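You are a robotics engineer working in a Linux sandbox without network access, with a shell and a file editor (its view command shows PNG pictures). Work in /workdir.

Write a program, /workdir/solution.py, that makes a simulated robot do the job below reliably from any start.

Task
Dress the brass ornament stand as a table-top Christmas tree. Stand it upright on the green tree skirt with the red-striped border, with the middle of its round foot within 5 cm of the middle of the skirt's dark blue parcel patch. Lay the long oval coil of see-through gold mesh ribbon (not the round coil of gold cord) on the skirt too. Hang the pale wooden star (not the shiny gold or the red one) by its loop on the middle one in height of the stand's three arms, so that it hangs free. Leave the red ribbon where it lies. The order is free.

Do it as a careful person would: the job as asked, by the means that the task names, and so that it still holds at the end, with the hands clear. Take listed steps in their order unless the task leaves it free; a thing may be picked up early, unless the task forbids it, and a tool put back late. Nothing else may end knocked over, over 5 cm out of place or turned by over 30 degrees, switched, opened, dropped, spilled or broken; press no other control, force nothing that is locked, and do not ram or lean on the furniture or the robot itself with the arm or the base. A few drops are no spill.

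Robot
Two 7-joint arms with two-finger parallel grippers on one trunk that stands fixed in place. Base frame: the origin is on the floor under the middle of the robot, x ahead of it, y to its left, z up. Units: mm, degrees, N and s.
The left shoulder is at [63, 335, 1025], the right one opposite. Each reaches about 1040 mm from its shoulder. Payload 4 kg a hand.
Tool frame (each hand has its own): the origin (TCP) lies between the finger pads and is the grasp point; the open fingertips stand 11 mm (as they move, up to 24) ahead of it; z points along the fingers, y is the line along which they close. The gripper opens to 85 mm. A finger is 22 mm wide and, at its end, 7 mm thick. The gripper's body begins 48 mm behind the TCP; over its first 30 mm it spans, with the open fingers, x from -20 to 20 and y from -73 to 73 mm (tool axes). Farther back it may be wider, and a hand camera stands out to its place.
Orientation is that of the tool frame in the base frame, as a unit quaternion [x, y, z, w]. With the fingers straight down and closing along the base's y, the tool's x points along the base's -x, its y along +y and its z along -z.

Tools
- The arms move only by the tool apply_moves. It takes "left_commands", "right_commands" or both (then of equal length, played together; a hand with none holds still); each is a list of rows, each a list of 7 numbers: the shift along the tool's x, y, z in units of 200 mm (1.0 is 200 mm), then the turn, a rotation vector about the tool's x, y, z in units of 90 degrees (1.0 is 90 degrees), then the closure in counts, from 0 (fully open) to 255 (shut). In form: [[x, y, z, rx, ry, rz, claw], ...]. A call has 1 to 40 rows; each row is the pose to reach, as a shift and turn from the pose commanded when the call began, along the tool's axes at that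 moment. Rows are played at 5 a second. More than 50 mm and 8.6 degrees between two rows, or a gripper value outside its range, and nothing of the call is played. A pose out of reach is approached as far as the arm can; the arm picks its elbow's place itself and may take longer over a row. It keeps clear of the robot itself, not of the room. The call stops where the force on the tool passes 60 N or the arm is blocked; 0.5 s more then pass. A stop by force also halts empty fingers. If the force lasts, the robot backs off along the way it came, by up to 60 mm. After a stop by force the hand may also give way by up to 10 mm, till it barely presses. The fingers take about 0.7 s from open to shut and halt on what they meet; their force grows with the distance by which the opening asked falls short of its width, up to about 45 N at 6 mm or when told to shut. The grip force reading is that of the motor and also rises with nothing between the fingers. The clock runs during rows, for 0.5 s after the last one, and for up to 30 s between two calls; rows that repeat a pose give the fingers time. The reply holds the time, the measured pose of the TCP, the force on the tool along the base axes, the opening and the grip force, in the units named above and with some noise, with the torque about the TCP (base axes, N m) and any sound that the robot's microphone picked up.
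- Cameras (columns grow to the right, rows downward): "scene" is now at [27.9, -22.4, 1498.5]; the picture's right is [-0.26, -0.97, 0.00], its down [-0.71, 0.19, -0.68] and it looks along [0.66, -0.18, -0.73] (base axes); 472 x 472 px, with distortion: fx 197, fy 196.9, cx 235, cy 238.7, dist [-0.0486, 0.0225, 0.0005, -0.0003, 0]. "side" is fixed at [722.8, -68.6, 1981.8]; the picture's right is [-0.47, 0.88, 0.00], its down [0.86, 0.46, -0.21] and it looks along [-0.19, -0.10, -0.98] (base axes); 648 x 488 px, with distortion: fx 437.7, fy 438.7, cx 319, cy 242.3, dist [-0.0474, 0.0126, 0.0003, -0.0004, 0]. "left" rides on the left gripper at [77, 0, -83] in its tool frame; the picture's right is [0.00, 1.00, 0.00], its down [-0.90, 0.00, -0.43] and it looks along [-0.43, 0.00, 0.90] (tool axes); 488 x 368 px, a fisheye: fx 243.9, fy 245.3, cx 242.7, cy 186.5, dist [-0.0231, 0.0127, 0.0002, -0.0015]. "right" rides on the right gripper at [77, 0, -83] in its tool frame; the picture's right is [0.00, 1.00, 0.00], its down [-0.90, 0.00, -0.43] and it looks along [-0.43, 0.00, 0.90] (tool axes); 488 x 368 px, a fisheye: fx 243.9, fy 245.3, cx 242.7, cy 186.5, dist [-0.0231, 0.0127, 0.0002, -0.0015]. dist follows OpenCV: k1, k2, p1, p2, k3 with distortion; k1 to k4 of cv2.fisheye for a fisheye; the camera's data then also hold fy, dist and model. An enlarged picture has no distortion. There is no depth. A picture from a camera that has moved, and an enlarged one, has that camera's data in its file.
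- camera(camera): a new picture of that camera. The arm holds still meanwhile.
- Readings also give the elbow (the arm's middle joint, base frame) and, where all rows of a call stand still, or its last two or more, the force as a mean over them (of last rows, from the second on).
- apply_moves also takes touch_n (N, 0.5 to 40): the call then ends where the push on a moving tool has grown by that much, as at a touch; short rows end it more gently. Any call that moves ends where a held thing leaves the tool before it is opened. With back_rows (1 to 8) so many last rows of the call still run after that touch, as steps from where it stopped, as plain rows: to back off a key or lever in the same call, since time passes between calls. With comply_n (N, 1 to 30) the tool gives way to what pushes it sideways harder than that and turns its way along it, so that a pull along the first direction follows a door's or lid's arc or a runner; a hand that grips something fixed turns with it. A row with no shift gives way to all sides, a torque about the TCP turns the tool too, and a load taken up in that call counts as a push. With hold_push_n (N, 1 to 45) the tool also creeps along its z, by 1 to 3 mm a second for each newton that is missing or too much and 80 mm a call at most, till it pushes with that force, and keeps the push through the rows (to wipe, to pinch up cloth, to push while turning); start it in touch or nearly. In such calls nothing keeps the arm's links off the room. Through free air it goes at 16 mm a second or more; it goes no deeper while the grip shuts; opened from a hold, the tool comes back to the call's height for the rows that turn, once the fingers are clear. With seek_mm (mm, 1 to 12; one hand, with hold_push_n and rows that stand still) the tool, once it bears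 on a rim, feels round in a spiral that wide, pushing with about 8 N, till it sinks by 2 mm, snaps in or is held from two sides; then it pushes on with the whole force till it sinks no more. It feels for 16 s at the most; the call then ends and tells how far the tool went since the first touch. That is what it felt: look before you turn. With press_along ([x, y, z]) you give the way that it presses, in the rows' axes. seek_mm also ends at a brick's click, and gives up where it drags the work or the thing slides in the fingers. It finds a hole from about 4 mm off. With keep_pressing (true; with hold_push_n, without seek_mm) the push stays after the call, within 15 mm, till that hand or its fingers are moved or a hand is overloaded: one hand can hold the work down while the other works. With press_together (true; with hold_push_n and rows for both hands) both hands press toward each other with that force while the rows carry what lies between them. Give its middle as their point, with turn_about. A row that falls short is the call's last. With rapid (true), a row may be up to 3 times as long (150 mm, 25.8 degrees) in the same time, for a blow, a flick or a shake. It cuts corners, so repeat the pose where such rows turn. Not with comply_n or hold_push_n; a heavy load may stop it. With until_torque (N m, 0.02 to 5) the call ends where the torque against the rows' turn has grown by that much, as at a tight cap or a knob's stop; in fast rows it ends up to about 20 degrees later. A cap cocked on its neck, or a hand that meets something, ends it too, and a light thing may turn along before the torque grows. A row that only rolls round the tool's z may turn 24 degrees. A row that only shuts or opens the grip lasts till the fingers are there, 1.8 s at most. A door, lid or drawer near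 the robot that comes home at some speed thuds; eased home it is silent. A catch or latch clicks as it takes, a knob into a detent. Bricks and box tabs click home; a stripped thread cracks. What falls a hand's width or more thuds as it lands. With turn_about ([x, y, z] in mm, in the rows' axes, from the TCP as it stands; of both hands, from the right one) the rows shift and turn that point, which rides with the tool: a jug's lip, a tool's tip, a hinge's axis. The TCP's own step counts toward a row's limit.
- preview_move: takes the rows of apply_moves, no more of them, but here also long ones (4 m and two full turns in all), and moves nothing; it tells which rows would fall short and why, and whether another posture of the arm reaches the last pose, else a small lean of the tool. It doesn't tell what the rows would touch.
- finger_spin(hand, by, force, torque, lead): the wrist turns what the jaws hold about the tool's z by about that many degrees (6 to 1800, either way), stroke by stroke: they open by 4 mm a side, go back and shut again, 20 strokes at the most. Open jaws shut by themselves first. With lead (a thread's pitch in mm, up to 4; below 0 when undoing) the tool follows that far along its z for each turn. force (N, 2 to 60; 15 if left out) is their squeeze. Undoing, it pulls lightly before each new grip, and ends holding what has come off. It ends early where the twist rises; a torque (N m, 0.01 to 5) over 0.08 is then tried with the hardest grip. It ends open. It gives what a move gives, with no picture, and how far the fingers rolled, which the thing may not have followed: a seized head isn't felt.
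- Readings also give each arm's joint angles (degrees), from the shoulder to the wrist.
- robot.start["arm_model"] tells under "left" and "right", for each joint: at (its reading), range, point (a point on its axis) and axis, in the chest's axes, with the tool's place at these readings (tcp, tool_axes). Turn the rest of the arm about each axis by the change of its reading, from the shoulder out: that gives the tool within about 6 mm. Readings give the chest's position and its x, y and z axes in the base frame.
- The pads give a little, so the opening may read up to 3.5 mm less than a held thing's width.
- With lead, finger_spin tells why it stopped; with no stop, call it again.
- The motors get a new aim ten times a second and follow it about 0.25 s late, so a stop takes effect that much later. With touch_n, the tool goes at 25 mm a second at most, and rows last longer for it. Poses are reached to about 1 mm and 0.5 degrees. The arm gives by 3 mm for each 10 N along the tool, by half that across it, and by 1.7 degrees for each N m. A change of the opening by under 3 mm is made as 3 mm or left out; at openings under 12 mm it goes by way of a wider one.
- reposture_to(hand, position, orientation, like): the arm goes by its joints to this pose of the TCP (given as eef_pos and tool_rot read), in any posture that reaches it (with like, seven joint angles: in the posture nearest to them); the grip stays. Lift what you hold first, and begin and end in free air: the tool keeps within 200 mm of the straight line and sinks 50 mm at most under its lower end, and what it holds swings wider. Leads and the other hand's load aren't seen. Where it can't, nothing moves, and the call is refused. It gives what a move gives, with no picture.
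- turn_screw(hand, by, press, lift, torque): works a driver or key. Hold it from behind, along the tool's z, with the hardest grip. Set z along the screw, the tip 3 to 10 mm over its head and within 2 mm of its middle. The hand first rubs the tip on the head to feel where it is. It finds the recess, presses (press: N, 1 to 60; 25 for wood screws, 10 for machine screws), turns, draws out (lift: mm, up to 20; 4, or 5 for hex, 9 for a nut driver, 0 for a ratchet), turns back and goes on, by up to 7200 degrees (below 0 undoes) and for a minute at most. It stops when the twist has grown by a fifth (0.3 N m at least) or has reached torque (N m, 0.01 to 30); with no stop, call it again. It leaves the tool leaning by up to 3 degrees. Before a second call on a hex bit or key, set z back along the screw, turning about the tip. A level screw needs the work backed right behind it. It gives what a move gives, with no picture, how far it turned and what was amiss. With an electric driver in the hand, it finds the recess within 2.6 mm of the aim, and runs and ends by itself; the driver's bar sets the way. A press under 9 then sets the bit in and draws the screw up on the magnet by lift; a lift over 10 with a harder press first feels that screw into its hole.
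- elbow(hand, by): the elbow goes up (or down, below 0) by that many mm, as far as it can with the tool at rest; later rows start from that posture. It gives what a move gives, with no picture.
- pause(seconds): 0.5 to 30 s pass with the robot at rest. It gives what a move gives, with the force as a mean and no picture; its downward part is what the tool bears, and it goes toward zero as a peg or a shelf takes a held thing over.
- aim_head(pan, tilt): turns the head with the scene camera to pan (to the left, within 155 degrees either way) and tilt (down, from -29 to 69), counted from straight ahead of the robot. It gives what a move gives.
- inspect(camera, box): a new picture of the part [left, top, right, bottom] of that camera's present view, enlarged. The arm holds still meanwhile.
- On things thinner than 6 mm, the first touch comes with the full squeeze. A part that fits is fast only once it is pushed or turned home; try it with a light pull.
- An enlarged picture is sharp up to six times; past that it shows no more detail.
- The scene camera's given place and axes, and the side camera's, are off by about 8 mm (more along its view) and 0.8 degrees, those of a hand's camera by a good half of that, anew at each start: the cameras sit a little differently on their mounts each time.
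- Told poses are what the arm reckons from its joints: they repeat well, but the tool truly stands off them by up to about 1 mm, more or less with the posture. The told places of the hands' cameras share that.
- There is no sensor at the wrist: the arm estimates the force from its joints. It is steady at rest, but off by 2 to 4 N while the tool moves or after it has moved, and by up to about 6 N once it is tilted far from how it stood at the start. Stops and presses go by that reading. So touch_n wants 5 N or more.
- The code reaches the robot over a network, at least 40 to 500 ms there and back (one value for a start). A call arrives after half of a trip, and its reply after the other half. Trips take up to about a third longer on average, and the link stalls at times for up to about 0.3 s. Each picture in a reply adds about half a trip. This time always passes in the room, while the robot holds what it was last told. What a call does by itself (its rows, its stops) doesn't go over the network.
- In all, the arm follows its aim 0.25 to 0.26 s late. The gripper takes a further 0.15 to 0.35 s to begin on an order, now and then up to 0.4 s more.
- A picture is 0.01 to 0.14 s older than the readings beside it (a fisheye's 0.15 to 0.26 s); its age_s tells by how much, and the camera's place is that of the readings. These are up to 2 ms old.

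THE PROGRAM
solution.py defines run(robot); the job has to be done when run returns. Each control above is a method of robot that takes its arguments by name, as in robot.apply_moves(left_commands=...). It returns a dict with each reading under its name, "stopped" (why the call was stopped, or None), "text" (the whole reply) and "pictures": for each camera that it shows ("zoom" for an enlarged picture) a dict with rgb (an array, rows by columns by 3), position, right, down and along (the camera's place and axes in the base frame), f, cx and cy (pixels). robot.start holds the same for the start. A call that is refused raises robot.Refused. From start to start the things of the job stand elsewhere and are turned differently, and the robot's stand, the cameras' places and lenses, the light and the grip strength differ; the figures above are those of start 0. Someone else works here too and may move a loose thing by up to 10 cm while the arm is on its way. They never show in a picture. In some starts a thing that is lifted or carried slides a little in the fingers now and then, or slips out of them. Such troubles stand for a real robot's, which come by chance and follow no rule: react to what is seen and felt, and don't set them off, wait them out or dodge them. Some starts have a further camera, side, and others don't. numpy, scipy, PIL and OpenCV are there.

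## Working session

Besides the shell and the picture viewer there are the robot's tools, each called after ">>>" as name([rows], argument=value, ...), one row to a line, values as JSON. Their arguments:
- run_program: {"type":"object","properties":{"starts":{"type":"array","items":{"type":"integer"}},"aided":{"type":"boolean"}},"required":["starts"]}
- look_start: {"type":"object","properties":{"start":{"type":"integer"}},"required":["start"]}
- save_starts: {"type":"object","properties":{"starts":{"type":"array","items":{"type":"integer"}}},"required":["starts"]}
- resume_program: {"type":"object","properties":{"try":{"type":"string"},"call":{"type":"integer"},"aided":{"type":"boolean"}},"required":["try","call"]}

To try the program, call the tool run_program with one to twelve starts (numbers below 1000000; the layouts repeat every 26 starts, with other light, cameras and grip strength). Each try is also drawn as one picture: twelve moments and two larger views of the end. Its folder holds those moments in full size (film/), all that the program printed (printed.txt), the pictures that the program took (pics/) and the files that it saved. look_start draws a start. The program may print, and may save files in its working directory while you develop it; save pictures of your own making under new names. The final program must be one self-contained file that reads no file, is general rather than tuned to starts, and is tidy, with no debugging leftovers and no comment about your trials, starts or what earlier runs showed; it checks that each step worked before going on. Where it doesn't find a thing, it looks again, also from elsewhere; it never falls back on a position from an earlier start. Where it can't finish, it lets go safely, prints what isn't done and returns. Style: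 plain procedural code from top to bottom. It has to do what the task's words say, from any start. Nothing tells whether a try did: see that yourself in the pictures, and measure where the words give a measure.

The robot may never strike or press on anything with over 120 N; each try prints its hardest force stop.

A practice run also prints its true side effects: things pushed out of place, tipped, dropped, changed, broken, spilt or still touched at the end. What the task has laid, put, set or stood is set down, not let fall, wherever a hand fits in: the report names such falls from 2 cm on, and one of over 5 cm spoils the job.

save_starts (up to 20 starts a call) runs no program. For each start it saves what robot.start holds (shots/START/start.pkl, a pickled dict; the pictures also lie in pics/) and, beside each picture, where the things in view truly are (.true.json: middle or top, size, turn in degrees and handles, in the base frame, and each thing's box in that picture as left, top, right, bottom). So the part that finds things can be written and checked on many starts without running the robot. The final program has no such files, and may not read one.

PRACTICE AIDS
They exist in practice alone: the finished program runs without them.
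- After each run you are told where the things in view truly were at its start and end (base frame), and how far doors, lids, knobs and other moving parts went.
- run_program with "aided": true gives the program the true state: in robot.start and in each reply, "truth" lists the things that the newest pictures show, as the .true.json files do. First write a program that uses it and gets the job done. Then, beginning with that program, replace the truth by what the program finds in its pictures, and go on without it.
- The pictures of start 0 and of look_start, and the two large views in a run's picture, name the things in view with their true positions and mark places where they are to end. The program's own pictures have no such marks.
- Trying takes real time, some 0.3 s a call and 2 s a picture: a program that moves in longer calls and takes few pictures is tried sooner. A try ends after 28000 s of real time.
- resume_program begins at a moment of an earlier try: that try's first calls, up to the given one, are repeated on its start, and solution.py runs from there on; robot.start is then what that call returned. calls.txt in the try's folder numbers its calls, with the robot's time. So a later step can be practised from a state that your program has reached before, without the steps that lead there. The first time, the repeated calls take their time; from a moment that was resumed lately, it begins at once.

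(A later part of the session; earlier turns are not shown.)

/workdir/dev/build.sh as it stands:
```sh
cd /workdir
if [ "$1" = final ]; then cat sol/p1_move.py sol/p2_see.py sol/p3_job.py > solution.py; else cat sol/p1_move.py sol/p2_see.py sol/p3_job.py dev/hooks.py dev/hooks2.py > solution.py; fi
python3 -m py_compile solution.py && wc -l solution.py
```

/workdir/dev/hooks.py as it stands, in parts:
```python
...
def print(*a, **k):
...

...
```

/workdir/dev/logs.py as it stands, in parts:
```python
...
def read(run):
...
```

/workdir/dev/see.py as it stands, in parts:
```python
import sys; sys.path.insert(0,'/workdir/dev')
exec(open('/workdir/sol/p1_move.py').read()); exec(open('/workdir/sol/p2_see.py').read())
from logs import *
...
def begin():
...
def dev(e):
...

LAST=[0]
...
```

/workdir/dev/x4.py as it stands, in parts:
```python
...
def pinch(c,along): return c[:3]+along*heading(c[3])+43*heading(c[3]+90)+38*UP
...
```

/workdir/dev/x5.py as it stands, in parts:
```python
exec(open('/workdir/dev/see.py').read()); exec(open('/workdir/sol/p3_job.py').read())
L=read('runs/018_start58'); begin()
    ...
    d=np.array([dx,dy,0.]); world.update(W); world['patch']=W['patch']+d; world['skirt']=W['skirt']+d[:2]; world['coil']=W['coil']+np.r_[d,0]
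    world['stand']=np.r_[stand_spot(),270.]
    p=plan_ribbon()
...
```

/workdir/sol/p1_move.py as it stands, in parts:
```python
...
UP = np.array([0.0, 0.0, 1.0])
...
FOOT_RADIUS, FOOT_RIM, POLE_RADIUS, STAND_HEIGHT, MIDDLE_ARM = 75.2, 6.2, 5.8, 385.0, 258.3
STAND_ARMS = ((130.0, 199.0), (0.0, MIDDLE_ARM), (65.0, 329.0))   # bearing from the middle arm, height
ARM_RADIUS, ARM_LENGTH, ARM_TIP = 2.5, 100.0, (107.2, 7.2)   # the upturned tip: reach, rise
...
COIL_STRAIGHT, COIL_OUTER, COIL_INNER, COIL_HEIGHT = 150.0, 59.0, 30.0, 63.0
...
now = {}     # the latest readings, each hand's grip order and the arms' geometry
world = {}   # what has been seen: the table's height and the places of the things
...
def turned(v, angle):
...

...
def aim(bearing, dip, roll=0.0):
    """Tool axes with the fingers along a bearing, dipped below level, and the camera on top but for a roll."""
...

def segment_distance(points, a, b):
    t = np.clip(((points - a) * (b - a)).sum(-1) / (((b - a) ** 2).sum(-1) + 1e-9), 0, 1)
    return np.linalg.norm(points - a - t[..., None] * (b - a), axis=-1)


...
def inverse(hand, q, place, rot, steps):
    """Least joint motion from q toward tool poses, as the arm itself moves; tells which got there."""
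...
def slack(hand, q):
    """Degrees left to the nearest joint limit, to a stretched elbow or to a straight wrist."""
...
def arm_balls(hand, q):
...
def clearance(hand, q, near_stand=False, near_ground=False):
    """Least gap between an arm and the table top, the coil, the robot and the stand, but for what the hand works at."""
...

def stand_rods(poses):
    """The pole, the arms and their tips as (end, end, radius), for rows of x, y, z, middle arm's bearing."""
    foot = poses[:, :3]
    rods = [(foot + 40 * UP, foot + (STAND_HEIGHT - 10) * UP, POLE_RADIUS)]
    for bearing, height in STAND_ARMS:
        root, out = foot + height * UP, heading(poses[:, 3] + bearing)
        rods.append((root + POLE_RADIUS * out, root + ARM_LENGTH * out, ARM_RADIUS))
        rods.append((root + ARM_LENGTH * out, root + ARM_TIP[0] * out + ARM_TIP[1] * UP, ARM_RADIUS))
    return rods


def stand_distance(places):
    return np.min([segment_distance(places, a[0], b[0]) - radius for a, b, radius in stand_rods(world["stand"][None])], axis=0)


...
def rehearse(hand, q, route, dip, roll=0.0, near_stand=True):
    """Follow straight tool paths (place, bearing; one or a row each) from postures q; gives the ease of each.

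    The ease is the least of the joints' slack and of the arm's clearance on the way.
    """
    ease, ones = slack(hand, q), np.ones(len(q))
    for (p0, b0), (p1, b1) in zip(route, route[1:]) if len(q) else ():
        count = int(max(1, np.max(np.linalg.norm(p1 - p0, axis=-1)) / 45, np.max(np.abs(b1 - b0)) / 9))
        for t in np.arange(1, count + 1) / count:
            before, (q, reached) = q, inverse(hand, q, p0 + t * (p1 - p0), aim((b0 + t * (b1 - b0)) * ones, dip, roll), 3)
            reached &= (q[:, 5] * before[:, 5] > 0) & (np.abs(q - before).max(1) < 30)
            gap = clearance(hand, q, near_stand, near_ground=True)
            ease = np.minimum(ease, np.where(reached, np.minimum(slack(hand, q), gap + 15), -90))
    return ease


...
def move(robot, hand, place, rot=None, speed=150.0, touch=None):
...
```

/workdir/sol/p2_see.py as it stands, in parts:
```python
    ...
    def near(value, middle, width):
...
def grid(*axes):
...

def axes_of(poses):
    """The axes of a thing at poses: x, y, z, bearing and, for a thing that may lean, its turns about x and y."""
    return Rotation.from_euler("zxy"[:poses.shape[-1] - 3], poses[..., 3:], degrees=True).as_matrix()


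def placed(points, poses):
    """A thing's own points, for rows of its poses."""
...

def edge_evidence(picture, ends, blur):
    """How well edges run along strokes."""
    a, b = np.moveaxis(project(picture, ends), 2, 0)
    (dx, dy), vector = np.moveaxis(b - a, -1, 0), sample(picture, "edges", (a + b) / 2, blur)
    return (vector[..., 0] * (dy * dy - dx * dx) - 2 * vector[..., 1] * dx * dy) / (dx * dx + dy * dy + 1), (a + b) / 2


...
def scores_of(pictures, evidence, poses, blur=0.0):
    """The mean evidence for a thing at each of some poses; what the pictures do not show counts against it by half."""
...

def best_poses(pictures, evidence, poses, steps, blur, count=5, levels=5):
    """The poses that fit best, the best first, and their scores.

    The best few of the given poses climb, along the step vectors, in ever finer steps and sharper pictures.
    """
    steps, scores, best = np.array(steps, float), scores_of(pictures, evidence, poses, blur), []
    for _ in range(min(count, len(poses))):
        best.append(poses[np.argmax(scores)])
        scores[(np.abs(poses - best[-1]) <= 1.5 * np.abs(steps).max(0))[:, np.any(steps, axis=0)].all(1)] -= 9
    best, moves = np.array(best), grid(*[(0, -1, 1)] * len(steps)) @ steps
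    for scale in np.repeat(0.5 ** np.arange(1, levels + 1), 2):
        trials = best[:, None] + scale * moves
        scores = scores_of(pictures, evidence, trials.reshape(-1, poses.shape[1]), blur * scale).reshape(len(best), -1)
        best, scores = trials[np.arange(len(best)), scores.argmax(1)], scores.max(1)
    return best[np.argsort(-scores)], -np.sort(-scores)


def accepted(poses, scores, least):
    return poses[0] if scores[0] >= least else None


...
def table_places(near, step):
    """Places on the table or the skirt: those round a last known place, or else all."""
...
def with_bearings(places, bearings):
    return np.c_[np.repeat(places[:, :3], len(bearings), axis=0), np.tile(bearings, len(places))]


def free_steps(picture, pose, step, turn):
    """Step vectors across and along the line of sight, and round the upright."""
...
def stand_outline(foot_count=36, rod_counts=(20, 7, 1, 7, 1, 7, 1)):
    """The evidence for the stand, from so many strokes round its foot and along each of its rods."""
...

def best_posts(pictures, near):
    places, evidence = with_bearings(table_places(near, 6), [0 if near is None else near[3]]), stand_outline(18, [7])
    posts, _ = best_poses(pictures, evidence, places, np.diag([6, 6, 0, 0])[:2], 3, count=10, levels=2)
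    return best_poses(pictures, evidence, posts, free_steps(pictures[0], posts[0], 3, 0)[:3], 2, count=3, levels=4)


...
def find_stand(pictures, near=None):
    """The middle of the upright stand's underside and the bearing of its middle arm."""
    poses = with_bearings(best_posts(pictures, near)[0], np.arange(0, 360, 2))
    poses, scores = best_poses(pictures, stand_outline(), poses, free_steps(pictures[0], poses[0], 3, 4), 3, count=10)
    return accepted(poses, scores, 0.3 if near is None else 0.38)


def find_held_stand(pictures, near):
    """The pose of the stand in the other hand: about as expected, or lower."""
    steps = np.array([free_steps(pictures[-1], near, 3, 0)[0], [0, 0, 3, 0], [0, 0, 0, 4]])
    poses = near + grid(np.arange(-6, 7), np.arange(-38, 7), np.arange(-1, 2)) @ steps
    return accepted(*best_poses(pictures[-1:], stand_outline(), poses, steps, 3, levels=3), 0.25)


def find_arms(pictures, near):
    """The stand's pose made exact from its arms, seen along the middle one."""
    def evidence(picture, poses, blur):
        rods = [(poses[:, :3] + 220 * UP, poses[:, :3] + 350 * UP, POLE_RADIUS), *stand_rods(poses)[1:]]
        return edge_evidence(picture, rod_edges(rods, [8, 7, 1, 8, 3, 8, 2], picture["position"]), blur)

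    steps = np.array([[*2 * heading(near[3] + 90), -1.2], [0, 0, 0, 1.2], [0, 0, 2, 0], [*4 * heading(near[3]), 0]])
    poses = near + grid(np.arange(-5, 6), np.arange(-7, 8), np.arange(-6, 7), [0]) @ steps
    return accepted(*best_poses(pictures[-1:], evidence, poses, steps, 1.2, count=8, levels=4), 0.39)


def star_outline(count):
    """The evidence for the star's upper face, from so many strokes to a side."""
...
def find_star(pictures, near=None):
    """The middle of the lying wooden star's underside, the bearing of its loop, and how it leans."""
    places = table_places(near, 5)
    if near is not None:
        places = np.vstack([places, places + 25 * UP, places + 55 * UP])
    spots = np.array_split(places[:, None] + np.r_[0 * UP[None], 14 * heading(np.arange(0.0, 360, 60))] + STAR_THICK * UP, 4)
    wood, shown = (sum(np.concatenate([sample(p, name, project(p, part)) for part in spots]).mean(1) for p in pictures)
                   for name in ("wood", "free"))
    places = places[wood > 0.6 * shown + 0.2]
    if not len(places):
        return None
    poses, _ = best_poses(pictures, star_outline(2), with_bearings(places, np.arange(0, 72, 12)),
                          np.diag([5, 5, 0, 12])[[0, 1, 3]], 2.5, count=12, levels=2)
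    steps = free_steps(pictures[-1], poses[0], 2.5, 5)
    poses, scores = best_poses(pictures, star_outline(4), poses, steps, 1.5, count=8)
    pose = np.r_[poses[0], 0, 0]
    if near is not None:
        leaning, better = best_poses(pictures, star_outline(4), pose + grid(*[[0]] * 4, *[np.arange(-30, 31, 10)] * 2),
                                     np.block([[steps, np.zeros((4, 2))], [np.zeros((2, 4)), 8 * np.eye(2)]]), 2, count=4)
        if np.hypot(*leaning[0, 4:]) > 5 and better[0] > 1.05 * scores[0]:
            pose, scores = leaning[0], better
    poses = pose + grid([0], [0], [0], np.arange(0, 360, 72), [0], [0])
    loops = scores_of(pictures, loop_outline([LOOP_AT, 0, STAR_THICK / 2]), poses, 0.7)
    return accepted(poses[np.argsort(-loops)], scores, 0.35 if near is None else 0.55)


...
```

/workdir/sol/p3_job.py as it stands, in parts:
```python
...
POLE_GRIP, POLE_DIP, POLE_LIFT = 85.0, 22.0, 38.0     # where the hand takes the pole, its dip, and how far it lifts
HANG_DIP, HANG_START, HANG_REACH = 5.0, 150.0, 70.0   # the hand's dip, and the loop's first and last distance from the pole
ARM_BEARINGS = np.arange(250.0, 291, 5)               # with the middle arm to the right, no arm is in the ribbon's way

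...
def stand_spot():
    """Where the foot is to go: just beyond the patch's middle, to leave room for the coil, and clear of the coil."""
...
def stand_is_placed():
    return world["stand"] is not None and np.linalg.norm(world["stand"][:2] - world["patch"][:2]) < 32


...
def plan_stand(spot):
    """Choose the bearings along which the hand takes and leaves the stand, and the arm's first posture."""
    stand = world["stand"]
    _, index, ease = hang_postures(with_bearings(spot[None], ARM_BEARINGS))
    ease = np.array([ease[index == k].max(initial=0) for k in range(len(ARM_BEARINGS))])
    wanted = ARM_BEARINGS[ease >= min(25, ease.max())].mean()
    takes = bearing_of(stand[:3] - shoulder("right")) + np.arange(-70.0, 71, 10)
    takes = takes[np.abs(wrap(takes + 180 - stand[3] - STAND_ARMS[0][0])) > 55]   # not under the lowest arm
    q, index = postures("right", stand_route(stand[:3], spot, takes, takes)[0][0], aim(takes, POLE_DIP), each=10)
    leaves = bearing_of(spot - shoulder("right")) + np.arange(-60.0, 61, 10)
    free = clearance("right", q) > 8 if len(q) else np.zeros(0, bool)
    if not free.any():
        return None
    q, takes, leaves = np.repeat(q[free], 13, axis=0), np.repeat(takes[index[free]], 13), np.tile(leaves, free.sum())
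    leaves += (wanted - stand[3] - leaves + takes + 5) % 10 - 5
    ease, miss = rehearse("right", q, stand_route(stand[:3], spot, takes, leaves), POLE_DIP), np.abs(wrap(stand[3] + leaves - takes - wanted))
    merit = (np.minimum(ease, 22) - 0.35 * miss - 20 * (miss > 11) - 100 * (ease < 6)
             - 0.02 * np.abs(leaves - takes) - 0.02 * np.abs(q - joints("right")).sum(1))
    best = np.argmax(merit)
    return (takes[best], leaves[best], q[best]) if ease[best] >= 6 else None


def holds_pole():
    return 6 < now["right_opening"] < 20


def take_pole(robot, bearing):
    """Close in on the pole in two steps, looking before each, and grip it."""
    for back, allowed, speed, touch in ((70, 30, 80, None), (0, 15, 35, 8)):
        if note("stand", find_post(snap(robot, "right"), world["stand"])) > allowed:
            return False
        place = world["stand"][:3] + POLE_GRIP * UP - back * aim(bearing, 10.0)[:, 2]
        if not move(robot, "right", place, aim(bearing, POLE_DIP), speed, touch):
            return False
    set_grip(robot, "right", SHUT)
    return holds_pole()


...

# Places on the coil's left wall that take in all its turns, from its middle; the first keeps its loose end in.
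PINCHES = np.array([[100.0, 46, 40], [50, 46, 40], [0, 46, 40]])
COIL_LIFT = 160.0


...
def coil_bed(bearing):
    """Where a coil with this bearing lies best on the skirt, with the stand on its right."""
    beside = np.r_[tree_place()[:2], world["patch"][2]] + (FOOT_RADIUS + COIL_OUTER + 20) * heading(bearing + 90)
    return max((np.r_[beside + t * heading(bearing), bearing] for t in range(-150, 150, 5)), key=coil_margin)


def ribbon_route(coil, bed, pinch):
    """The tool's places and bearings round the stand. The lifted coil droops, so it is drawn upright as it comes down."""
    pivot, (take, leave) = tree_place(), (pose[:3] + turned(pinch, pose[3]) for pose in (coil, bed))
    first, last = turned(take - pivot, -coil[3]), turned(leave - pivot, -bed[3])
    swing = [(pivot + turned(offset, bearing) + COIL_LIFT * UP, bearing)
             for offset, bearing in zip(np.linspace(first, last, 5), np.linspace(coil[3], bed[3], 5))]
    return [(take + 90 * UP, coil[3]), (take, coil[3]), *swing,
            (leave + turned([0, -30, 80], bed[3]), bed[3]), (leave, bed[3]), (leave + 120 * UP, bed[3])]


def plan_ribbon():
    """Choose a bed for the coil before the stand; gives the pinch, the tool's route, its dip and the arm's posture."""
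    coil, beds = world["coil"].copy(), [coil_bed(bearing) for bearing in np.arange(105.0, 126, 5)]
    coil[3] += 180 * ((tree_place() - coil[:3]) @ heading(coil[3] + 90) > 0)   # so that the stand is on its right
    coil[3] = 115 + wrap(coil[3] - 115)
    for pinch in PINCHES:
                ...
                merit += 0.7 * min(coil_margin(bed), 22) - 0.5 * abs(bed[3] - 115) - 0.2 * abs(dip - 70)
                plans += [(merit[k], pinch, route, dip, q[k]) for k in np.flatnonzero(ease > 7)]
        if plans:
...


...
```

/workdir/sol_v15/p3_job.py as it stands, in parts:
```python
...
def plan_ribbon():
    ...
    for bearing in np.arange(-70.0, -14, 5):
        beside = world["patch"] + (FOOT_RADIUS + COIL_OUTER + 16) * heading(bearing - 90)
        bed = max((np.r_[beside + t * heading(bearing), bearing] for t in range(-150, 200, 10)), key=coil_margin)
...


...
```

>>> resume_program(try="018_start58", call=145, aided=true)

```text
start 58: the program ran to its end; ended at 278 s after 12 calls; force stops 0; side effects: none; picture: runs/026_start58/film.png
truly, at the start (base frame, mm): brass ornament stand middle [527.0, -433.0, 952.0], turned 60.0 degrees; tree skirt middle [776.0, 65.0, 766.0], its own corners [[629.0, -86.0, 771.0], [630.0, -86.0, 776.0], [629.0, -86.0, 762.0], [629.0, -86.0, 767.0]], 26% lying open; gold wired mesh ribbon middle [758.0, 381.0, 792.0], its own corners [[620.0, 375.0, 760.0], [620.0, 375.0, 823.0], [781.0, 442.0, 823.0], [781.0, 442.0, 760.0]], 14% lying open; wooden star ornament middle [480.0, -103.0, 764.0], turned 180.0 degrees; middle arm of the stand top [466.0, -412.0, 1022.0], turned -95.0 degrees
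truly, at the end (base frame, mm): brass ornament stand middle [773.0, 152.0, 962.0], turned 143.0 degrees; tree skirt middle [776.0, 65.0, 766.0], its own corners [[629.0, -86.0, 771.0], [630.0, -86.0, 776.0], [629.0, -86.0, 762.0], [629.0, -86.0, 767.0]], 26% lying open; gold wired mesh ribbon middle [619.0, 78.0, 806.0], its own corners [[657.0, -55.0, 778.0], [661.0, -53.0, 841.0], [552.0, 72.0, 841.0], [550.0, 72.0, 778.0]], 15% lying open; wooden star ornament middle [744.0, 96.0, 978.0], turned -12.0 degrees; middle arm of the stand top [744.0, 94.0, 1032.0], turned -12.0 degrees; red ribbon middle [696.0, 481.0, 762.0], its own corners [[925.0, 512.0, 767.0], [925.0, 449.0, 767.0], [463.0, 449.0, 762.0], [463.0, 512.0, 762.0]], 38% lying open; banded green bauble middle [768.0, 575.0, 798.0], turned -135.0 degrees; matte green bauble middle [768.0, 646.0, 798.0], turned -135.0 degrees; gold cord garland middle [564.0, 647.0, 765.0]; banded silver bauble middle [839.0, 575.0, 798.0], turned -135.0 degrees; matte silver bauble middle [839.0, 646.0, 798.0], turned -135.0 degrees; shiny green bauble middle [768.0, 716.0, 798.0], turned -135.0 degrees; banded gold bauble middle [909.0, 575.0, 798.0], turned -135.0 degrees; divided bauble box middle [890.0, 630.0, 780.0], turned 180.0 degrees; shiny silver bauble middle [839.0, 716.0, 798.0], turned -135.0 degrees; matte gold bauble middle [909.0, 646.0, 798.0], turned -135.0 degrees
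truly, parts that move: middle back drawer slides from 0 (shut) to 320 (open) mm: 0 at the start, 0 to 0 on the way, 0 at the end; right back drawer slides from 0 (shut) to 320 (open) mm: 0 at the start, 0 to 0 on the way, 0 at the end
```

View /workdir/runs/026_start58/m.png

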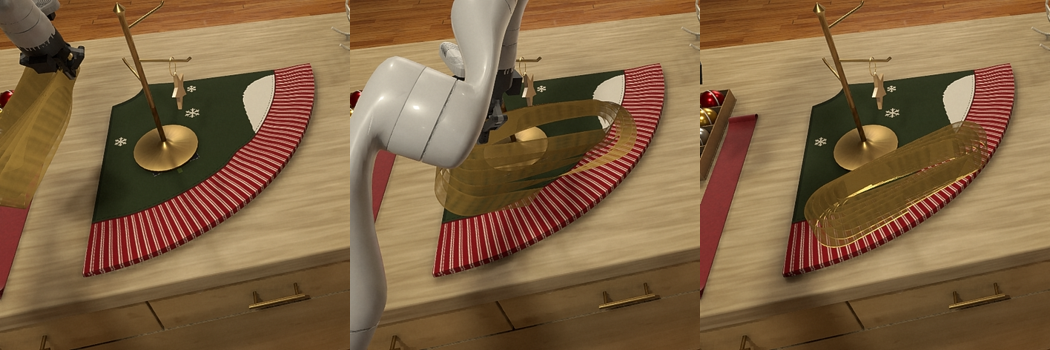

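```bash
cd /workdir; python3 - <<'E'
s=open('sol/p3_job.py').read()
s=s.replace('''# Places on the coil's left wall that take in all its turns, from its middle; the first keeps its loose end in.
PINCHES = np.array([[100.0, 46, 40], [50, 46, 40], [0, 46, 40]])''','''# Places on the coil's walls that take in all its turns, from its middle; the first keeps its loose ends in best.
PINCHES = np.array([[100.0, -42, 40], [100, 46, 40], [40, -42, 40], [40, 46, 40], [-20, 46, 40]])''')
s=s.replace("(leave + turned([0, -30, 80], bed[3]), bed[3])","(leave + turned([0, -0.7 * pinch[1], 80], bed[3]), bed[3])")
s=s.replace("(FOOT_RADIUS + COIL_OUTER + 20)","(FOOT_RADIUS + COIL_OUTER + 16)")
open('sol/p3_job.py','w').write(s)
s=open('dev/x5.py').read()
s+='''    q=q[None]; gaps=[]
    for (p0,b0),(p1,b1) in zip(route,route[1:]):
        g=[]
        for t in np.linspace(0,1,8)[1:]:
            q,ok=inverse('left',q,p0+t*(p1-p0),aim(np.array([b0+t*(b1-b0)]),dip),3); c,r=arm_balls('left',q); g.append((stand_distance(c)-r).min())
        gaps.append(min(g))
    print('     ',pinch,np.array(gaps))
'''
s=s.replace("world['stand']=np.r_[stand_spot(),270.]","world['stand']=np.r_[stand_spot(),float(sys.argv[1])]")
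open('dev/x5.py','w').write(s)
E
python3 dev/x5.py 255; python3 dev/x5.py 290
```

```text
[745.  158.1 766.8] [755.  378.1 756.8   0. ] [758.1 162.8 770.  257.9]
0 0 100.0 dip 65.0 bearing 115.0 ease [14.2] margin 14 bed [621.2 103.1] q [-3.  59.  -7.  45.3  7.4 51.1 -2.7]
      [100. -42.  40.] [63.1 55.2 62.2 84.8 72.2 56.5 60.4 23.4 31.8]
0 -50 100.0 dip 65.0 bearing 115.0 ease [7.4] margin 14 bed [621.2 103.1] q [ 2.  59.1 -5.  44.7  7.5 51.4 -7. ]
      [100. -42.  40.] [63.1 55.2 62.2 84.8 72.2 56.5 60.4 23.4 31.8]
0 -100 100.0 dip 65.0 bearing 115.0 ease [11.4] margin 13 bed [619.6 103.7] q [-1.8 58.9 -6.6 45.3  7.4 51.1 -3.8]
      [100.  46.  40.] [149.7 144.6 150.3 163.1 149.  135.5  97.5  86.9  94. ]
-50 0 100.0 dip 70.0 bearing 120.0 ease [24.] margin 19 bed [629.4  86.9] q [-3.9 54.3 -8.2 53.7  8.3 52.5 -3.6]
      [100. -42.  40.] [61.3 53.6 62.  86.2 74.9 59.7 63.  33.8 38.6]
-50 -100 100.0 dip 70.0 bearing 115.0 ease [18.2] margin 13 bed [619.6 103.7] q [  6.5  55.1  -4.5  51.4   8.1  54.  -12.1]
      [100. -42.  40.] [64.9 57.4 65.7 90.9 77.8 62.8 66.1 40.2 40.2]
-100 0 100.0 dip 70.0 bearing 120.0 ease [28.9] margin 19 bed [629.4  86.9] q [ 0.4 46.6  2.3 69.1 -2.9 44.3  2.6]
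      [100. -42.  40.] [61.3 53.6 62.  86.2 74.9 59.7 63.  33.8 38.6]
-100 -50 100.0 dip 70.0 bearing 120.0 ease [25.9] margin 19 bed [629.4  86.9] q [  0.4  47.2  -7.5  68.4  10.   45.  -10.4]
      [100. -42.  40.] [61.3 53.6 62.  86.2 74.9 59.7 63.  33.8 38.6]
-100 -100 100.0 dip 75.0 bearing 120.0 ease [27.9] margin 18 bed [627.4  87.4] q [  6.   51.   -6.   58.7   8.5  55.9 -13.1]
      [100. -42.  40.] [63.6 56.2 65.5 92.5 81.9 68.2 70.8 43.  43. ]
[745.  158.1 766.8] [755.  378.1 756.8   0. ] [758.1 162.8 770.  257.9]
0 0 100.0 dip 65.0 bearing 115.0 ease [14.2] margin 14 bed [621.2 103.1] q [-3.  59.  -7.  45.3  7.4 51.1 -2.7]
      [100. -42.  40.] [23.9  6.7 15.5 35.  70.8 56.5 60.4 43.2 43.2]
0 -50 100.0 dip 65.0 bearing 115.0 ease [7.4] margin 14 bed [621.2 103.1] q [ 2.  59.1 -5.  44.7  7.5 51.4 -7. ]
      [100. -42.  40.] [23.9  6.7 15.5 35.  70.8 56.5 60.4 43.2 43.2]
0 -100 100.0 dip 65.0 bearing 115.0 ease [11.4] margin 13 bed [619.6 103.7] q [-1.8 58.9 -6.6 45.3  7.4 51.1 -3.8]
      [100.  46.  40.] [102.7  95.7  98.7 123.  149.  135.5  99.2 102.4 129.2]
-50 0 100.0 dip 70.0 bearing 120.0 ease [24.] margin 19 bed [629.4  86.9] q [-3.9 54.3 -8.2 53.7  8.3 52.5 -3.6]
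      [100. -42.  40.] [26.1  8.9 16.  37.3 74.5 59.7 63.  40.3 40.3]
-50 -100 100.0 dip 70.0 bearing 115.0 ease [18.2] margin 13 bed [619.6 103.7] q [  6.5  55.1  -4.5  51.4   8.1  54.  -12.1]
      [100. -42.  40.] [28.3 12.  19.7 37.5 72.9 62.8 66.1 40.2 40.2]
-100 0 100.0 dip 70.0 bearing 120.0 ease [25.3] margin 19 bed [629.4  86.9] q [ 0.4 46.6  2.3 69.1 -2.9 44.3  2.6]
      [100. -42.  40.] [26.1  8.9 16.  37.3 74.5 59.7 63.  40.3 40.3]
-100 -50 100.0 dip 70.0 bearing 120.0 ease [25.3] margin 19 bed [629.4  86.9] q [  0.4  47.2  -7.5  68.4  10.   45.  -10.4]
      [100. -42.  40.] [26.1  8.9 16.  37.3 74.5 59.7 63.  40.3 40.3]
-100 -100 100.0 dip 75.0 bearing 120.0 ease [27.9] margin 18 bed [627.4  87.4] q [  6.   51.   -6.   58.7   8.5  55.9 -13.1]
      [100. -42.  40.] [29.1 14.5 20.2 39.8 76.8 68.2 70.8 43.  43. ]
```

```bash
cd /workdir; python3 - <<'E'
s=open('sol/p1_move.py').read()
s=s.replace('''            gap = clearance(hand, q, near_stand, near_ground=True)
            ease = np.minimum(ease, np.where(reached, np.minimum(slack(hand, q), gap + 15), -90))''','''            gap = clearance(hand, q, near_stand, near_ground=True) + (15 if near_stand else -10)
            ease = np.minimum(ease, np.where(reached, np.minimum(slack(hand, q), gap), -90))''')
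a=s.index('def stand_rods'); b=s.index('def stand_distance')
s=s[:a]+'''def stand_rods(poses):
    """The pole, the arms and their tips as (end, end, radius), for rows of the stand's poses."""
    rods = [(40 * UP, (STAND_HEIGHT - 10) * UP, POLE_RADIUS)]
    for bearing, height in STAND_ARMS:
        root, bend, tip = (turned([out, 0, height + up], bearing) for out, up in ((POLE_RADIUS, 0), (ARM_LENGTH, 0), ARM_TIP))
        rods += [(root, bend, ARM_RADIUS), (bend, tip, ARM_RADIUS)]
    ends = placed(np.array([rod[:2] for rod in rods]), poses)
    return [(ends[:, k, 0], ends[:, k, 1], rod[2]) for k, rod in enumerate(rods)]


'''+s[b:]
t=open('sol/p2_see.py').read()
a=t.index('def axes_of'); b=t.index('def edge_evidence')
moved=t[a:b]; t=t[:a]+t[b:]
s=s.replace('def segment_distance',moved+'def segment_distance')
open('sol/p1_move.py','w').write(s)

t=t.replace('''    steps, scores, best = np.array(steps, float), scores_of(pictures, evidence, poses, blur), []
''','''    steps, scores, best = widened(steps, poses.shape[1]), scores_of(pictures, evidence, poses, blur), []
''')
t=t.replace('''def best_poses(''','''def widened(rows, width):
    return np.pad(np.array(rows, float), ((0, 0), (0, width - len(rows[0]))))


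def best_poses(''')
t=t.replace('''def accepted(''','''def or_leaning(pictures, evidence, poses, scores, leans, step, gain):
    """The same poses and scores, or those of a leaning thing if these fit better by some factor."""
    tries = (widened(poses[:3], 6)[:, None] + grid(*[[0]] * 4, leans, leans)).reshape(-1, 6)
    steps = np.vstack([widened(step, 6), 0.8 * (leans[1] - leans[0]) * np.eye(6)[4:]])
    leaning, better = best_poses(pictures, evidence, tries, steps, 2, count=4)
    if np.hypot(*leaning[0, 4:]) > leans[-1] / 6 and better[0] > gain * scores[0]:
        return leaning, better
    return poses, scores


def accepted(''')
t=t.replace('''    return np.c_[np.repeat(places[:, :3], len(bearings), axis=0), np.tile(bearings, len(places))]''','''    rows = np.repeat(places, len(bearings), axis=0)
    return np.c_[rows[:, :3], np.tile(bearings, len(places)), rows[:, 4:]]''')
t=t.replace('''    return best_poses(pictures, evidence, posts, free_steps(pictures[0], posts[0], 3, 0)[:3], 2, count=3, levels=4)
''','''    steps = free_steps(pictures[0], posts[0], 3, 0)[:3]
    posts, scores = best_poses(pictures, evidence, posts, steps, 2, count=3, levels=4)
    return or_leaning(pictures, evidence, posts, scores, np.arange(-12, 13, 1.5), steps, 1.12)
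''')
t=t.replace('''"""The middle of the upright stand's underside and the bearing of its middle arm."""''','''"""The middle of the stand's underside, the bearing of its middle arm and, if it leans, how."""''')
t=t.replace('''    poses = near + grid(np.arange(-5, 6), np.arange(-7, 8)''','''    poses = near[:4] + grid(np.arange(-5, 6), np.arange(-7, 8)''')
a=t.index("    pose = np.r_[poses[0], 0, 0]"); b=t.index("    loops = scores_of")
t=t[:a]+'''    if near is not None:
        poses, scores = or_leaning(pictures, star_outline(4), poses[:1], scores, np.arange(-30, 31, 10), steps, 1.05)
    poses = widened(poses[:1], 6) + grid([0], [0], [0], np.arange(0, 360, 72), [0], [0])
'''+t[b:]
open('sol/p2_see.py','w').write(t)

s=open('sol/p3_job.py').read()
s=s.replace("ARM_BEARINGS = np.arange(250.0, 291, 5) ","ARM_BEARINGS = np.arange(245.0, 276, 5) ")
s=s.replace('''    first, last = turned(take - pivot, -coil[3]), turned(leave - pivot, -bed[3])
    swing = [(pivot + turned(offset, bearing) + COIL_LIFT * UP, bearing)''','''    first, last = turned(take + 160 * UP - pivot, -coil[3]), turned(leave + 130 * UP - pivot, -bed[3])
    swing = [(pivot + turned(offset, bearing), bearing)''').replace("COIL_LIFT = 160.0\n","").replace("(leave + 120 * UP, bed[3])]","(leave + 90 * UP, bed[3])]").replace("np.flatnonzero(ease > 7)","np.flatnonzero(ease > 6)")
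s=s.replace('''    return world["stand"] is not None and np.linalg.norm(world["stand"][:2] - world["patch"][:2]) < 32''','''    stand = world["stand"]
    return stand is not None and np.linalg.norm(stand[:2] - world["patch"][:2]) < 32 and np.linalg.norm(stand[4:]) < 3.5''')
s=s.replace('''        place = world["stand"][:3] + POLE_GRIP * UP - back * aim(bearing, 10.0)[:, 2]
        if not move(robot, "right", place, aim(bearing, POLE_DIP), speed, touch):''','''        lean = axes_of(np.r_[0, 0, 0, 0, world["stand"][4:]])
        place = world["stand"][:3] + lean @ (POLE_GRIP * UP - back * aim(bearing, 10.0)[:, 2])
        if not move(robot, "right", place, lean @ aim(bearing, POLE_DIP), speed, touch):''')
s=s.replace('return 6 < now["right_opening"] < 20','return 9 < now["right_opening"] < 20')
open('sol/p3_job.py','w').write(s)
E
python3 dev/x5.py 275
cat > dev/v14.py <<'E'
exec(open('/workdir/dev/see.py').read())
for run,lim in (('runs/025_start88',22),('runs/025_start78',99),('runs/025_start85',99)):
  L=read(run); begin(); n=0
  for i,e in enumerate(L):
    if e['zoom'] or e['cam']!='right' or e['world'].get('stand') is None: continue
    if not ('place_stand' in e['tag'] and ('glance' in e['tag'] or 'take_pole' in e['tag'])): continue
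    world.clear(); world.update(e['world']); world['table']=float(world['table'])
    P=[dev(e)]+([dev(L[i+1])] if i+1<len(L) and L[i+1]['zoom'] else [])
    t=time.time(); r=(find_post if 'take_pole' in e['tag'] else find_stand)(P,world['stand'])
    st=e['truth']['brass ornament stand']
    print(run[-2:],e['n'],e['tag'][-2],r,'%.2f'%LAST[0],'%.1fs'%(time.time()-t),st['centre'],st['yaw']+115,st['tilt']); n+=1
    if n>lim: break
E
python3 dev/v14.py
```

```text
[745.  158.1 766.8] [755.  378.1 756.8   0. ] [758.1 162.8 770.  257.9]
0 0 100.0 dip 65.0 bearing 120.0 ease [12.] margin 19 bed [629.4  86.9] q [ 0.6 58.6  3.7 45.6 -4.4 51.   2.6]
      [100. -42.  40.] [35.4 20.6 29.  64.5 69.9 52.7 55.7 40.7 43.5]
0 -50 100.0 dip 65.0 bearing 115.0 ease [12.] margin 14 bed [621.2 103.1] q [ 2.  59.1 -5.  44.7  7.5 51.4 -7. ]
      [100. -42.  40.] [35.4 20.6 29.1 61.8 69.7 52.5 55.5 43.2 43.2]
0 -100 100.0 dip 65.0 bearing 110.0 ease [6.] margin 3 bed [618.9 106.8] q [  7.   60.   -2.9  42.7   7.3  52.8 -11.1]
      [100. -42.  40.] [38.6 24.4 32.7 62.3 70.8 52.7 55.7 44.4 44.4]
-50 0 100.0 dip 70.0 bearing 120.0 ease [11.1] margin 19 bed [629.4  86.9] q [ 0.8 53.8  3.8 54.  -4.2 52.4  2.9]
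      [100. -42.  40.] [34.1 20.  29.3 64.1 72.4 55.4 57.8 40.3 40.3]
-50 -100 100.0 dip 70.0 bearing 120.0 ease [14.9] margin 18 bed [627.4  87.4] q [  6.5  55.1  -4.5  51.4   8.1  54.  -12.1]
      [100. -42.  40.] [37.3 23.9 33.  66.7 73.7 56.1 58.5 40.1 40.1]
-100 0 100.0 dip 70.0 bearing 120.0 ease [11.1] margin 19 bed [629.4  86.9] q [ 0.4 46.6  2.3 69.1 -2.9 44.3  2.6]
      [100. -42.  40.] [34.1 20.  29.3 64.1 72.4 55.4 57.8 40.3 40.3]
-100 -50 100.0 dip 70.0 bearing 120.0 ease [11.1] margin 19 bed [629.4  86.9] q [ 6.5 46.8  4.8 68.8 -3.1 44.6 -2.1]
      [100. -42.  40.] [34.1 20.  29.3 64.1 72.4 55.4 57.8 40.3 40.3]
-100 -100 100.0 dip 70.0 bearing 120.0 ease [14.9] margin 18 bed [627.4  87.4] q [  6.3  47.9  -5.4  66.8  10.   46.  -15. ]
      [100. -42.  40.] [37.3 23.9 33.  66.7 73.7 56.1 58.5 40.1 40.1]
88 22 glance [ 640.5 -455.1  760.2  354.8] 0.62 0.6s [648.0, -441.0, 952.0] -5.0 0
88 27 take_pole [ 637.  -454.4  759.9  354.8] 0.60 0.1s [648.0, -441.0, 952.0] -5.0 0
88 29 take_pole [ 636.6 -456.   762.9  354.8] 0.63 0.1s [648.0, -441.0, 952.0] -5.0 0
88 63 glance [ 656.3 -256.6  770.5   82.5    5.    -2.2] 0.53 0.7s [664.0, -267.0, 962.0] -30.0 7
88 69 glance [ 661.7 -256.3  768.5  329.5    5.8   -3.4] 0.53 0.6s [664.0, -267.0, 962.0] -30.0 7
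88 74 glance [ 661.8 -254.3  775.1  327.8    4.1   -4.8] 0.53 0.6s [664.0, -267.0, 962.0] -30.0 7
88 80 glance [ 660.1 -257.2  759.6  331.5    5.5   -1.7] 0.46 0.6s [664.0, -267.0, 962.0] -30.0 7
88 86 glance [ 662.  -255.3  769.6  329.2    5.7   -3.7] 0.54 0.6s [664.0, -267.0, 962.0] -30.0 7
88 91 glance [ 663.1 -254.5  769.6  329.8    5.9   -3.7] 0.60 0.6s [664.0, -267.0, 962.0] -30.0 7
88 97 glance [ 660.2 -257.   756.2  330.     5.6   -2.1] 0.48 0.6s [664.0, -267.0, 962.0] -30.0 7
88 124 glance [ 661.1 -255.8  769.8  329.6    5.8   -3.5] 0.55 0.6s [664.0, -267.0, 962.0] -30.0 7
88 128 glance [ 658.4 -258.5  771.   120.6    5.4   -1.6] 0.47 0.6s [664.0, -267.0, 962.0] -30.0 7
88 134 glance [ 662.8 -254.3  769.9  329.9    6.    -3.6] 0.60 0.6s [664.0, -267.0, 962.0] -30.0 7
88 137 glance [ 662.1 -256.1  767.8  329.5    5.8   -3.4] 0.53 0.6s [664.0, -267.0, 962.0] -30.0 7
88 142 glance [ 658.2 -257.6  770.8  120.8    5.5   -1.6] 0.47 0.6s [664.0, -267.0, 962.0] -30.0 7
88 148 glance [ 663.2 -255.   770.1  329.8    5.8   -3.8] 0.61 0.6s [664.0, -267.0, 962.0] -30.0 7
88 151 glance [ 660.6 -256.3  773.4  329.2    5.5   -3.9] 0.54 0.6s [664.0, -267.0, 962.0] -30.0 7
88 172 glance [ 662.1 -257.6  774.   329.6    5.5   -3.9] 0.53 0.6s [664.0, -267.0, 962.0] -30.0 7
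88 176 glance [ 658.3 -258.6  772.9  120.9    5.4   -1.7] 0.47 0.6s [664.0, -267.0, 962.0] -30.0 7
88 182 glance [ 662.8 -254.2  769.3  329.9    6.    -3.6] 0.61 0.6s [664.0, -267.0, 962.0] -30.0 7
88 185 glance [ 661.3 -256.5  770.8  329.5    5.7   -3.7] 0.54 0.6s [664.0, -267.0, 962.0] -30.0 7
88 190 glance [ 658.7 -258.4  771.8  120.6    5.5   -1.6] 0.47 0.6s [664.0, -267.0, 962.0] -30.0 7
88 196 glance [ 662.8 -254.7  771.8  329.5    5.6   -3.8] 0.61 0.6s [664.0, -267.0, 962.0] -30.0 7
78 23 glance [ 474.9 -451.9  764.3  332.4] 0.56 0.6s [489.0, -442.0, 952.0] -29.0 0
78 30 take_pole [ 474.3 -452.4  764.1  332.4] 0.77 0.1s [489.0, -442.0, 952.0] -29.0 0
78 32 take_pole [ 474.9 -451.9  763.5  332.4] 0.65 0.1s [489.0, -442.0, 952.0] -29.0 0
78 103 glance [710.5 156.7 771.4 288.6] 0.68 0.6s [726.0, 153.0, 962.0] 289.0 0
78 107 take_pole [705.2 154.6 777.3 288.6] 0.82 0.1s [726.0, 153.0, 962.0] 289.0 0
78 109 take_pole [706.7 154.6 775.9 288.6] 0.75 0.1s [726.0, 153.0, 962.0] 289.0 0
78 130 glance [710.6 155.8 777.6 257.6  -1.2   1. ] 0.47 0.6s [725.0, 145.0, 962.0] 261.0 0
78 198 glance [712.  157.5 771.8 260. ] 0.57 0.6s [725.0, 145.0, 962.0] 261.0 0
85 24 glance [ 682.1 -379.2  755.7  109. ] 0.72 0.6s [660.0, -374.0, 952.0] 109.0 0
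85 31 take_pole [ 677.1 -374.6  764.4  109. ] 0.95 0.1s [660.0, -374.0, 952.0] 109.0 0
85 33 take_pole [ 677.9 -374.9  764.4  109. ] 0.74 0.1s [660.0, -374.0, 952.0] 109.0 0
85 94 glance [711.  163.7 772.1 259.9] 0.66 0.6s [724.0, 151.0, 962.0] 261.0 0
85 158 glance [713.2 164.8 767.5 167.2   2.1  -1.6] 0.55 0.6s [724.0, 151.0, 962.0] 261.0 0
```

```bash
cd /workdir; python3 - <<'E'
t=open('sol/p2_see.py').read()
a=t.index('def or_leaning'); b=t.index('def accepted(')
t=t[:a]+'''def best_leaning(pictures, evidence, poses, steps, most, step, count):
    """As best_poses, for a thing that may lean so far from these poses."""
    leans = np.arange(-most, most + 1, step)
    poses = (widened(poses, 6)[:, None] + grid(*[[0]] * 4, leans, leans)).reshape(-1, 6)
    return best_poses(pictures, evidence, poses, np.vstack([widened(steps, 6), step * np.eye(6)[4:]]), 2, count)


'''+t[b:]
a=t.index('def best_posts'); b=t.index('def find_held_stand')
t=t[:a]+'''def best_posts(pictures, near, lean=()):
    """The places where the stand's foot and pole fit best."""
    places, evidence = with_bearings(table_places(near, 6), [0 if near is None else near[3]]), stand_outline(18, [7])
    places = np.c_[places, np.tile(lean, (len(places), 1))]
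    posts, _ = best_poses(pictures, evidence, places, np.diag([6, 6, 0, 0])[:2], 3, count=10, levels=2)
    return best_poses(pictures, evidence, posts, free_steps(pictures[0], posts[0], 3, 0)[:3], 2, count=3, levels=4)


def find_post(pictures, near):
    """The stand's place from its foot and pole alone, with its bearing and lean as last seen."""
    return accepted(*best_posts(pictures, near, near[4:]), 0.41)


def find_stand(pictures, near=None):
    """The middle of the stand's underside, the bearing of its middle arm and, if it does not stand level, its lean."""
    posts, bearings = best_posts(pictures, near)[0], np.arange(0, 360, 2)
    steps, least = free_steps(pictures[0], posts[0], 3, 4), 0.3 if near is None else 0.38
    poses, scores = best_poses(pictures, stand_outline(), with_bearings(posts, bearings), steps, 3, count=10)
    if scores[0] < least:
        posts = best_leaning(pictures, stand_outline(18, [7]), posts, steps[:3], 12, 1.5, 4)[0][:2]
        posts = (posts[:, None] + np.arange(-3, 4)[:, None] * widened(steps, 6)[2] / 3).reshape(-1, 6)
        poses, scores = best_leaning(pictures, stand_outline(), with_bearings(posts, bearings), steps, 1.5, 1.5, 10)
        least += 0.06
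    return accepted(poses, scores, least)


'''+t[b:]
t=t.replace('''        poses, scores = or_leaning(pictures, star_outline(4), poses[:1], scores, np.arange(-30, 31, 10), steps, 1.05)
''','''        leaning, better = best_leaning(pictures, star_outline(4), poses[:1], steps, 30, 10, 4)
        if np.hypot(*leaning[0, 4:]) > 5 and better[0] > 1.05 * scores[0]:
            poses, scores = leaning, better
''').replace("leans = np.arange(-most, most + 1, step)","leans = np.arange(-most, most + step / 2, step)")
open('sol/p2_see.py','w').write(t)
E
python3 dev/v14.py
```

```text
88 22 glance [ 640.5 -455.1  760.2  354.8] 0.62 0.4s [648.0, -441.0, 952.0] -5.0 0
88 27 take_pole [ 637.  -454.4  759.9  354.8] 0.60 0.0s [648.0, -441.0, 952.0] -5.0 0
88 29 take_pole [ 636.6 -456.   762.9  354.8] 0.63 0.1s [648.0, -441.0, 952.0] -5.0 0
88 63 glance [ 655.4 -257.   770.4  330.8    6.    -3.7] 0.60 4.5s [664.0, -267.0, 962.0] -30.0 7
88 69 glance [ 661.8 -256.4  770.2  329.4    5.7   -3.7] 0.54 4.5s [664.0, -267.0, 962.0] -30.0 7
88 74 glance [ 662.8 -255.   770.8  329.8    5.8   -3.8] 0.61 4.4s [664.0, -267.0, 962.0] -30.0 7
88 80 glance [ 658.3 -258.4  768.6  329.9    5.6   -3.1] 0.55 4.5s [664.0, -267.0, 962.0] -30.0 7
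88 86 glance [ 661.6 -255.4  770.7  329.2    5.7   -3.7] 0.54 4.7s [664.0, -267.0, 962.0] -30.0 7
88 91 glance [ 662.2 -254.   772.5  329.5    5.6   -3.8] 0.61 4.7s [664.0, -267.0, 962.0] -30.0 7
88 97 glance [ 657.4 -259.   772.2  329.9    5.7   -3.3] 0.54 4.5s [664.0, -267.0, 962.0] -30.0 7
88 124 glance [ 661.1 -256.   770.2  329.5    5.7   -3.6] 0.55 4.5s [664.0, -267.0, 962.0] -30.0 7
88 128 glance [ 658.3 -258.3  769.4  329.9    5.6   -3.2] 0.55 4.5s [664.0, -267.0, 962.0] -30.0 7
88 134 glance [ 662.3 -254.1  772.3  329.6    5.7   -3.8] 0.61 4.4s [664.0, -267.0, 962.0] -30.0 7
88 137 glance [ 661.8 -256.3  768.7  329.4    5.8   -3.5] 0.53 4.5s [664.0, -267.0, 962.0] -30.0 7
88 142 glance [ 658.1 -257.6  771.   329.9    5.7   -3.3] 0.54 4.5s [664.0, -267.0, 962.0] -30.0 7
88 148 glance [ 662.6 -254.6  771.9  329.6    5.7   -3.8] 0.61 4.6s [664.0, -267.0, 962.0] -30.0 7
88 151 glance [ 661.3 -256.1  769.6  329.4    5.7   -3.6] 0.55 4.6s [664.0, -267.0, 962.0] -30.0 7
88 172 glance [ 662.6 -257.6  771.8  329.5    5.6   -3.8] 0.53 4.5s [664.0, -267.0, 962.0] -30.0 7
88 176 glance [ 658.  -258.3  771.7  330.1    5.7   -3.3] 0.55 4.5s [664.0, -267.0, 962.0] -30.0 7
88 182 glance [ 662.8 -254.1  771.3  329.5    5.7   -3.8] 0.62 4.5s [664.0, -267.0, 962.0] -30.0 7
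88 185 glance [ 661.  -256.6  772.5  329.4    5.6   -3.8] 0.54 4.5s [664.0, -267.0, 962.0] -30.0 7
88 190 glance [ 659.2 -257.9  769.2  329.9    5.6   -3.2] 0.55 4.6s [664.0, -267.0, 962.0] -30.0 7
88 196 glance [ 662.7 -254.5  772.2  329.5    5.6   -3.8] 0.61 4.6s [664.0, -267.0, 962.0] -30.0 7
78 23 glance [ 474.9 -451.9  764.3  332.4] 0.56 0.4s [489.0, -442.0, 952.0] -29.0 0
78 30 take_pole [ 474.3 -452.4  764.1  332.4] 0.77 0.0s [489.0, -442.0, 952.0] -29.0 0
78 32 take_pole [ 474.9 -451.9  763.5  332.4] 0.65 0.0s [489.0, -442.0, 952.0] -29.0 0
78 103 glance [710.5 156.7 771.4 288.6] 0.68 0.4s [726.0, 153.0, 962.0] 289.0 0
78 107 take_pole [705.2 154.6 777.3 288.6] 0.82 0.0s [726.0, 153.0, 962.0] 289.0 0
78 109 take_pole [706.7 154.6 775.9 288.6] 0.75 0.0s [726.0, 153.0, 962.0] 289.0 0
78 130 glance [712.  157.2 772.  260.5] 0.62 0.4s [725.0, 145.0, 962.0] 261.0 0
78 198 glance [712.  157.5 771.8 260. ] 0.57 0.4s [725.0, 145.0, 962.0] 261.0 0
85 24 glance [ 682.1 -379.2  755.7  109. ] 0.72 0.4s [660.0, -374.0, 952.0] 109.0 0
85 31 take_pole [ 677.1 -374.6  764.4  109. ] 0.95 0.0s [660.0, -374.0, 952.0] 109.0 0
85 33 take_pole [ 677.9 -374.9  764.4  109. ] 0.74 0.1s [660.0, -374.0, 952.0] 109.0 0
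85 94 glance [711.  163.7 772.1 259.9] 0.66 0.4s [724.0, 151.0, 962.0] 261.0 0
85 158 glance [712.7 164.1 769.  260.1] 0.69 0.4s [724.0, 151.0, 962.0] 261.0 0
```

```bash
cd /workdir; python3 - <<'E'
t=open('sol/p2_see.py').read()
a=t.index('    steps, least = free_steps(pictures[0], posts[0], 3, 4)'); b=t.index('def find_held_stand')
t=t[:a]+'''    steps = free_steps(pictures[0], posts[0], 3, 4)
    poses, scores = best_poses(pictures, stand_outline(), with_bearings(posts, bearings), steps, 3, count=10)
    if scores[0] < (0.36 if near is None else 0.46):
        posts = best_leaning(pictures, stand_outline(18, [7]), posts, steps[:3], 12, 1.5, 4)[0][:2]
        posts = (posts[:, None] + np.arange(-3, 4)[:, None] * widened(steps, 6)[2] / 3).reshape(-1, 6)
        leaning, better = best_leaning(pictures, stand_outline(), with_bearings(posts, bearings), steps, 1.5, 1.5, 10)
        if better[0] > scores[0] + 0.08:
            poses, scores = leaning, better - 0.06
    return accepted(poses, scores, 0.3 if near is None else 0.38)


'''+t[b:]
open('sol/p2_see.py','w').write(t)
E
bash dev/build.sh; sed -n 58,63p runs/025_start88/calls.txt | cut -c1-150
```

```text
1302 solution.py
58 112.9 s apply_moves
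59 114.2 s apply_moves
60 117.5 s apply_moves
61 121.2 s reposture_to
62 124.3 s reposture_to
63 124.5 s camera
```

>>> resume_program(try="025_start88", call=60, aided=true)

```text
start 88: the program ran to its end; ended at 505 s after 180 calls; force stops 0; side effects: none; picture: runs/027_start88/film.png
truly, at the start (base frame, mm): brass ornament stand middle [648.0, -441.0, 952.0], turned -120.0 degrees; tree skirt middle [726.0, 15.0, 766.0], its own corners [[579.0, -136.0, 771.0], [580.0, -136.0, 776.0], [579.0, -136.0, 762.0], [579.0, -136.0, 767.0]], 26% lying open; gold wired mesh ribbon middle [708.0, 331.0, 792.0], its own corners [[570.0, 325.0, 760.0], [570.0, 325.0, 823.0], [731.0, 392.0, 823.0], [731.0, 392.0, 760.0]], 14% lying open; wooden star ornament middle [430.0, -153.0, 764.0], turned 180.0 degrees; middle arm of the stand top [709.0, -463.0, 1022.0], turned 85.0 degrees
truly, at the end (base frame, mm): brass ornament stand middle [722.0, 102.0, 962.0], turned 142.0 degrees; tree skirt middle [726.0, 16.0, 766.0], its own corners [[580.0, -134.0, 771.0], [581.0, -133.0, 776.0], [580.0, -134.0, 762.0], [580.0, -134.0, 767.0]], 26% lying open; gold wired mesh ribbon middle [570.0, 48.0, 806.0], its own corners [[641.0, -75.0, 771.0], [641.0, -76.0, 834.0], [496.0, 34.0, 841.0], [493.0, 34.0, 778.0]], 16% lying open; wooden star ornament middle [693.0, 47.0, 978.0], turned -14.0 degrees; middle arm of the stand top [692.0, 44.0, 1032.0], turned -13.0 degrees; gold cord garland middle [514.0, 597.0, 765.0]; red ribbon middle [646.0, 431.0, 762.0], its own corners [[875.0, 462.0, 767.0], [875.0, 399.0, 767.0], [413.0, 399.0, 762.0], [413.0, 462.0, 762.0]], 38% lying open
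truly, parts that move: right back drawer slides from 0 (shut) to 320 (open) mm: 0 at the start, 0 to 0 on the way, 0 at the end; middle back drawer slides from 0 (shut) to 320 (open) mm: 0 at the start, 0 to 0 on the way, 0 at the end
cpu 57 s
```

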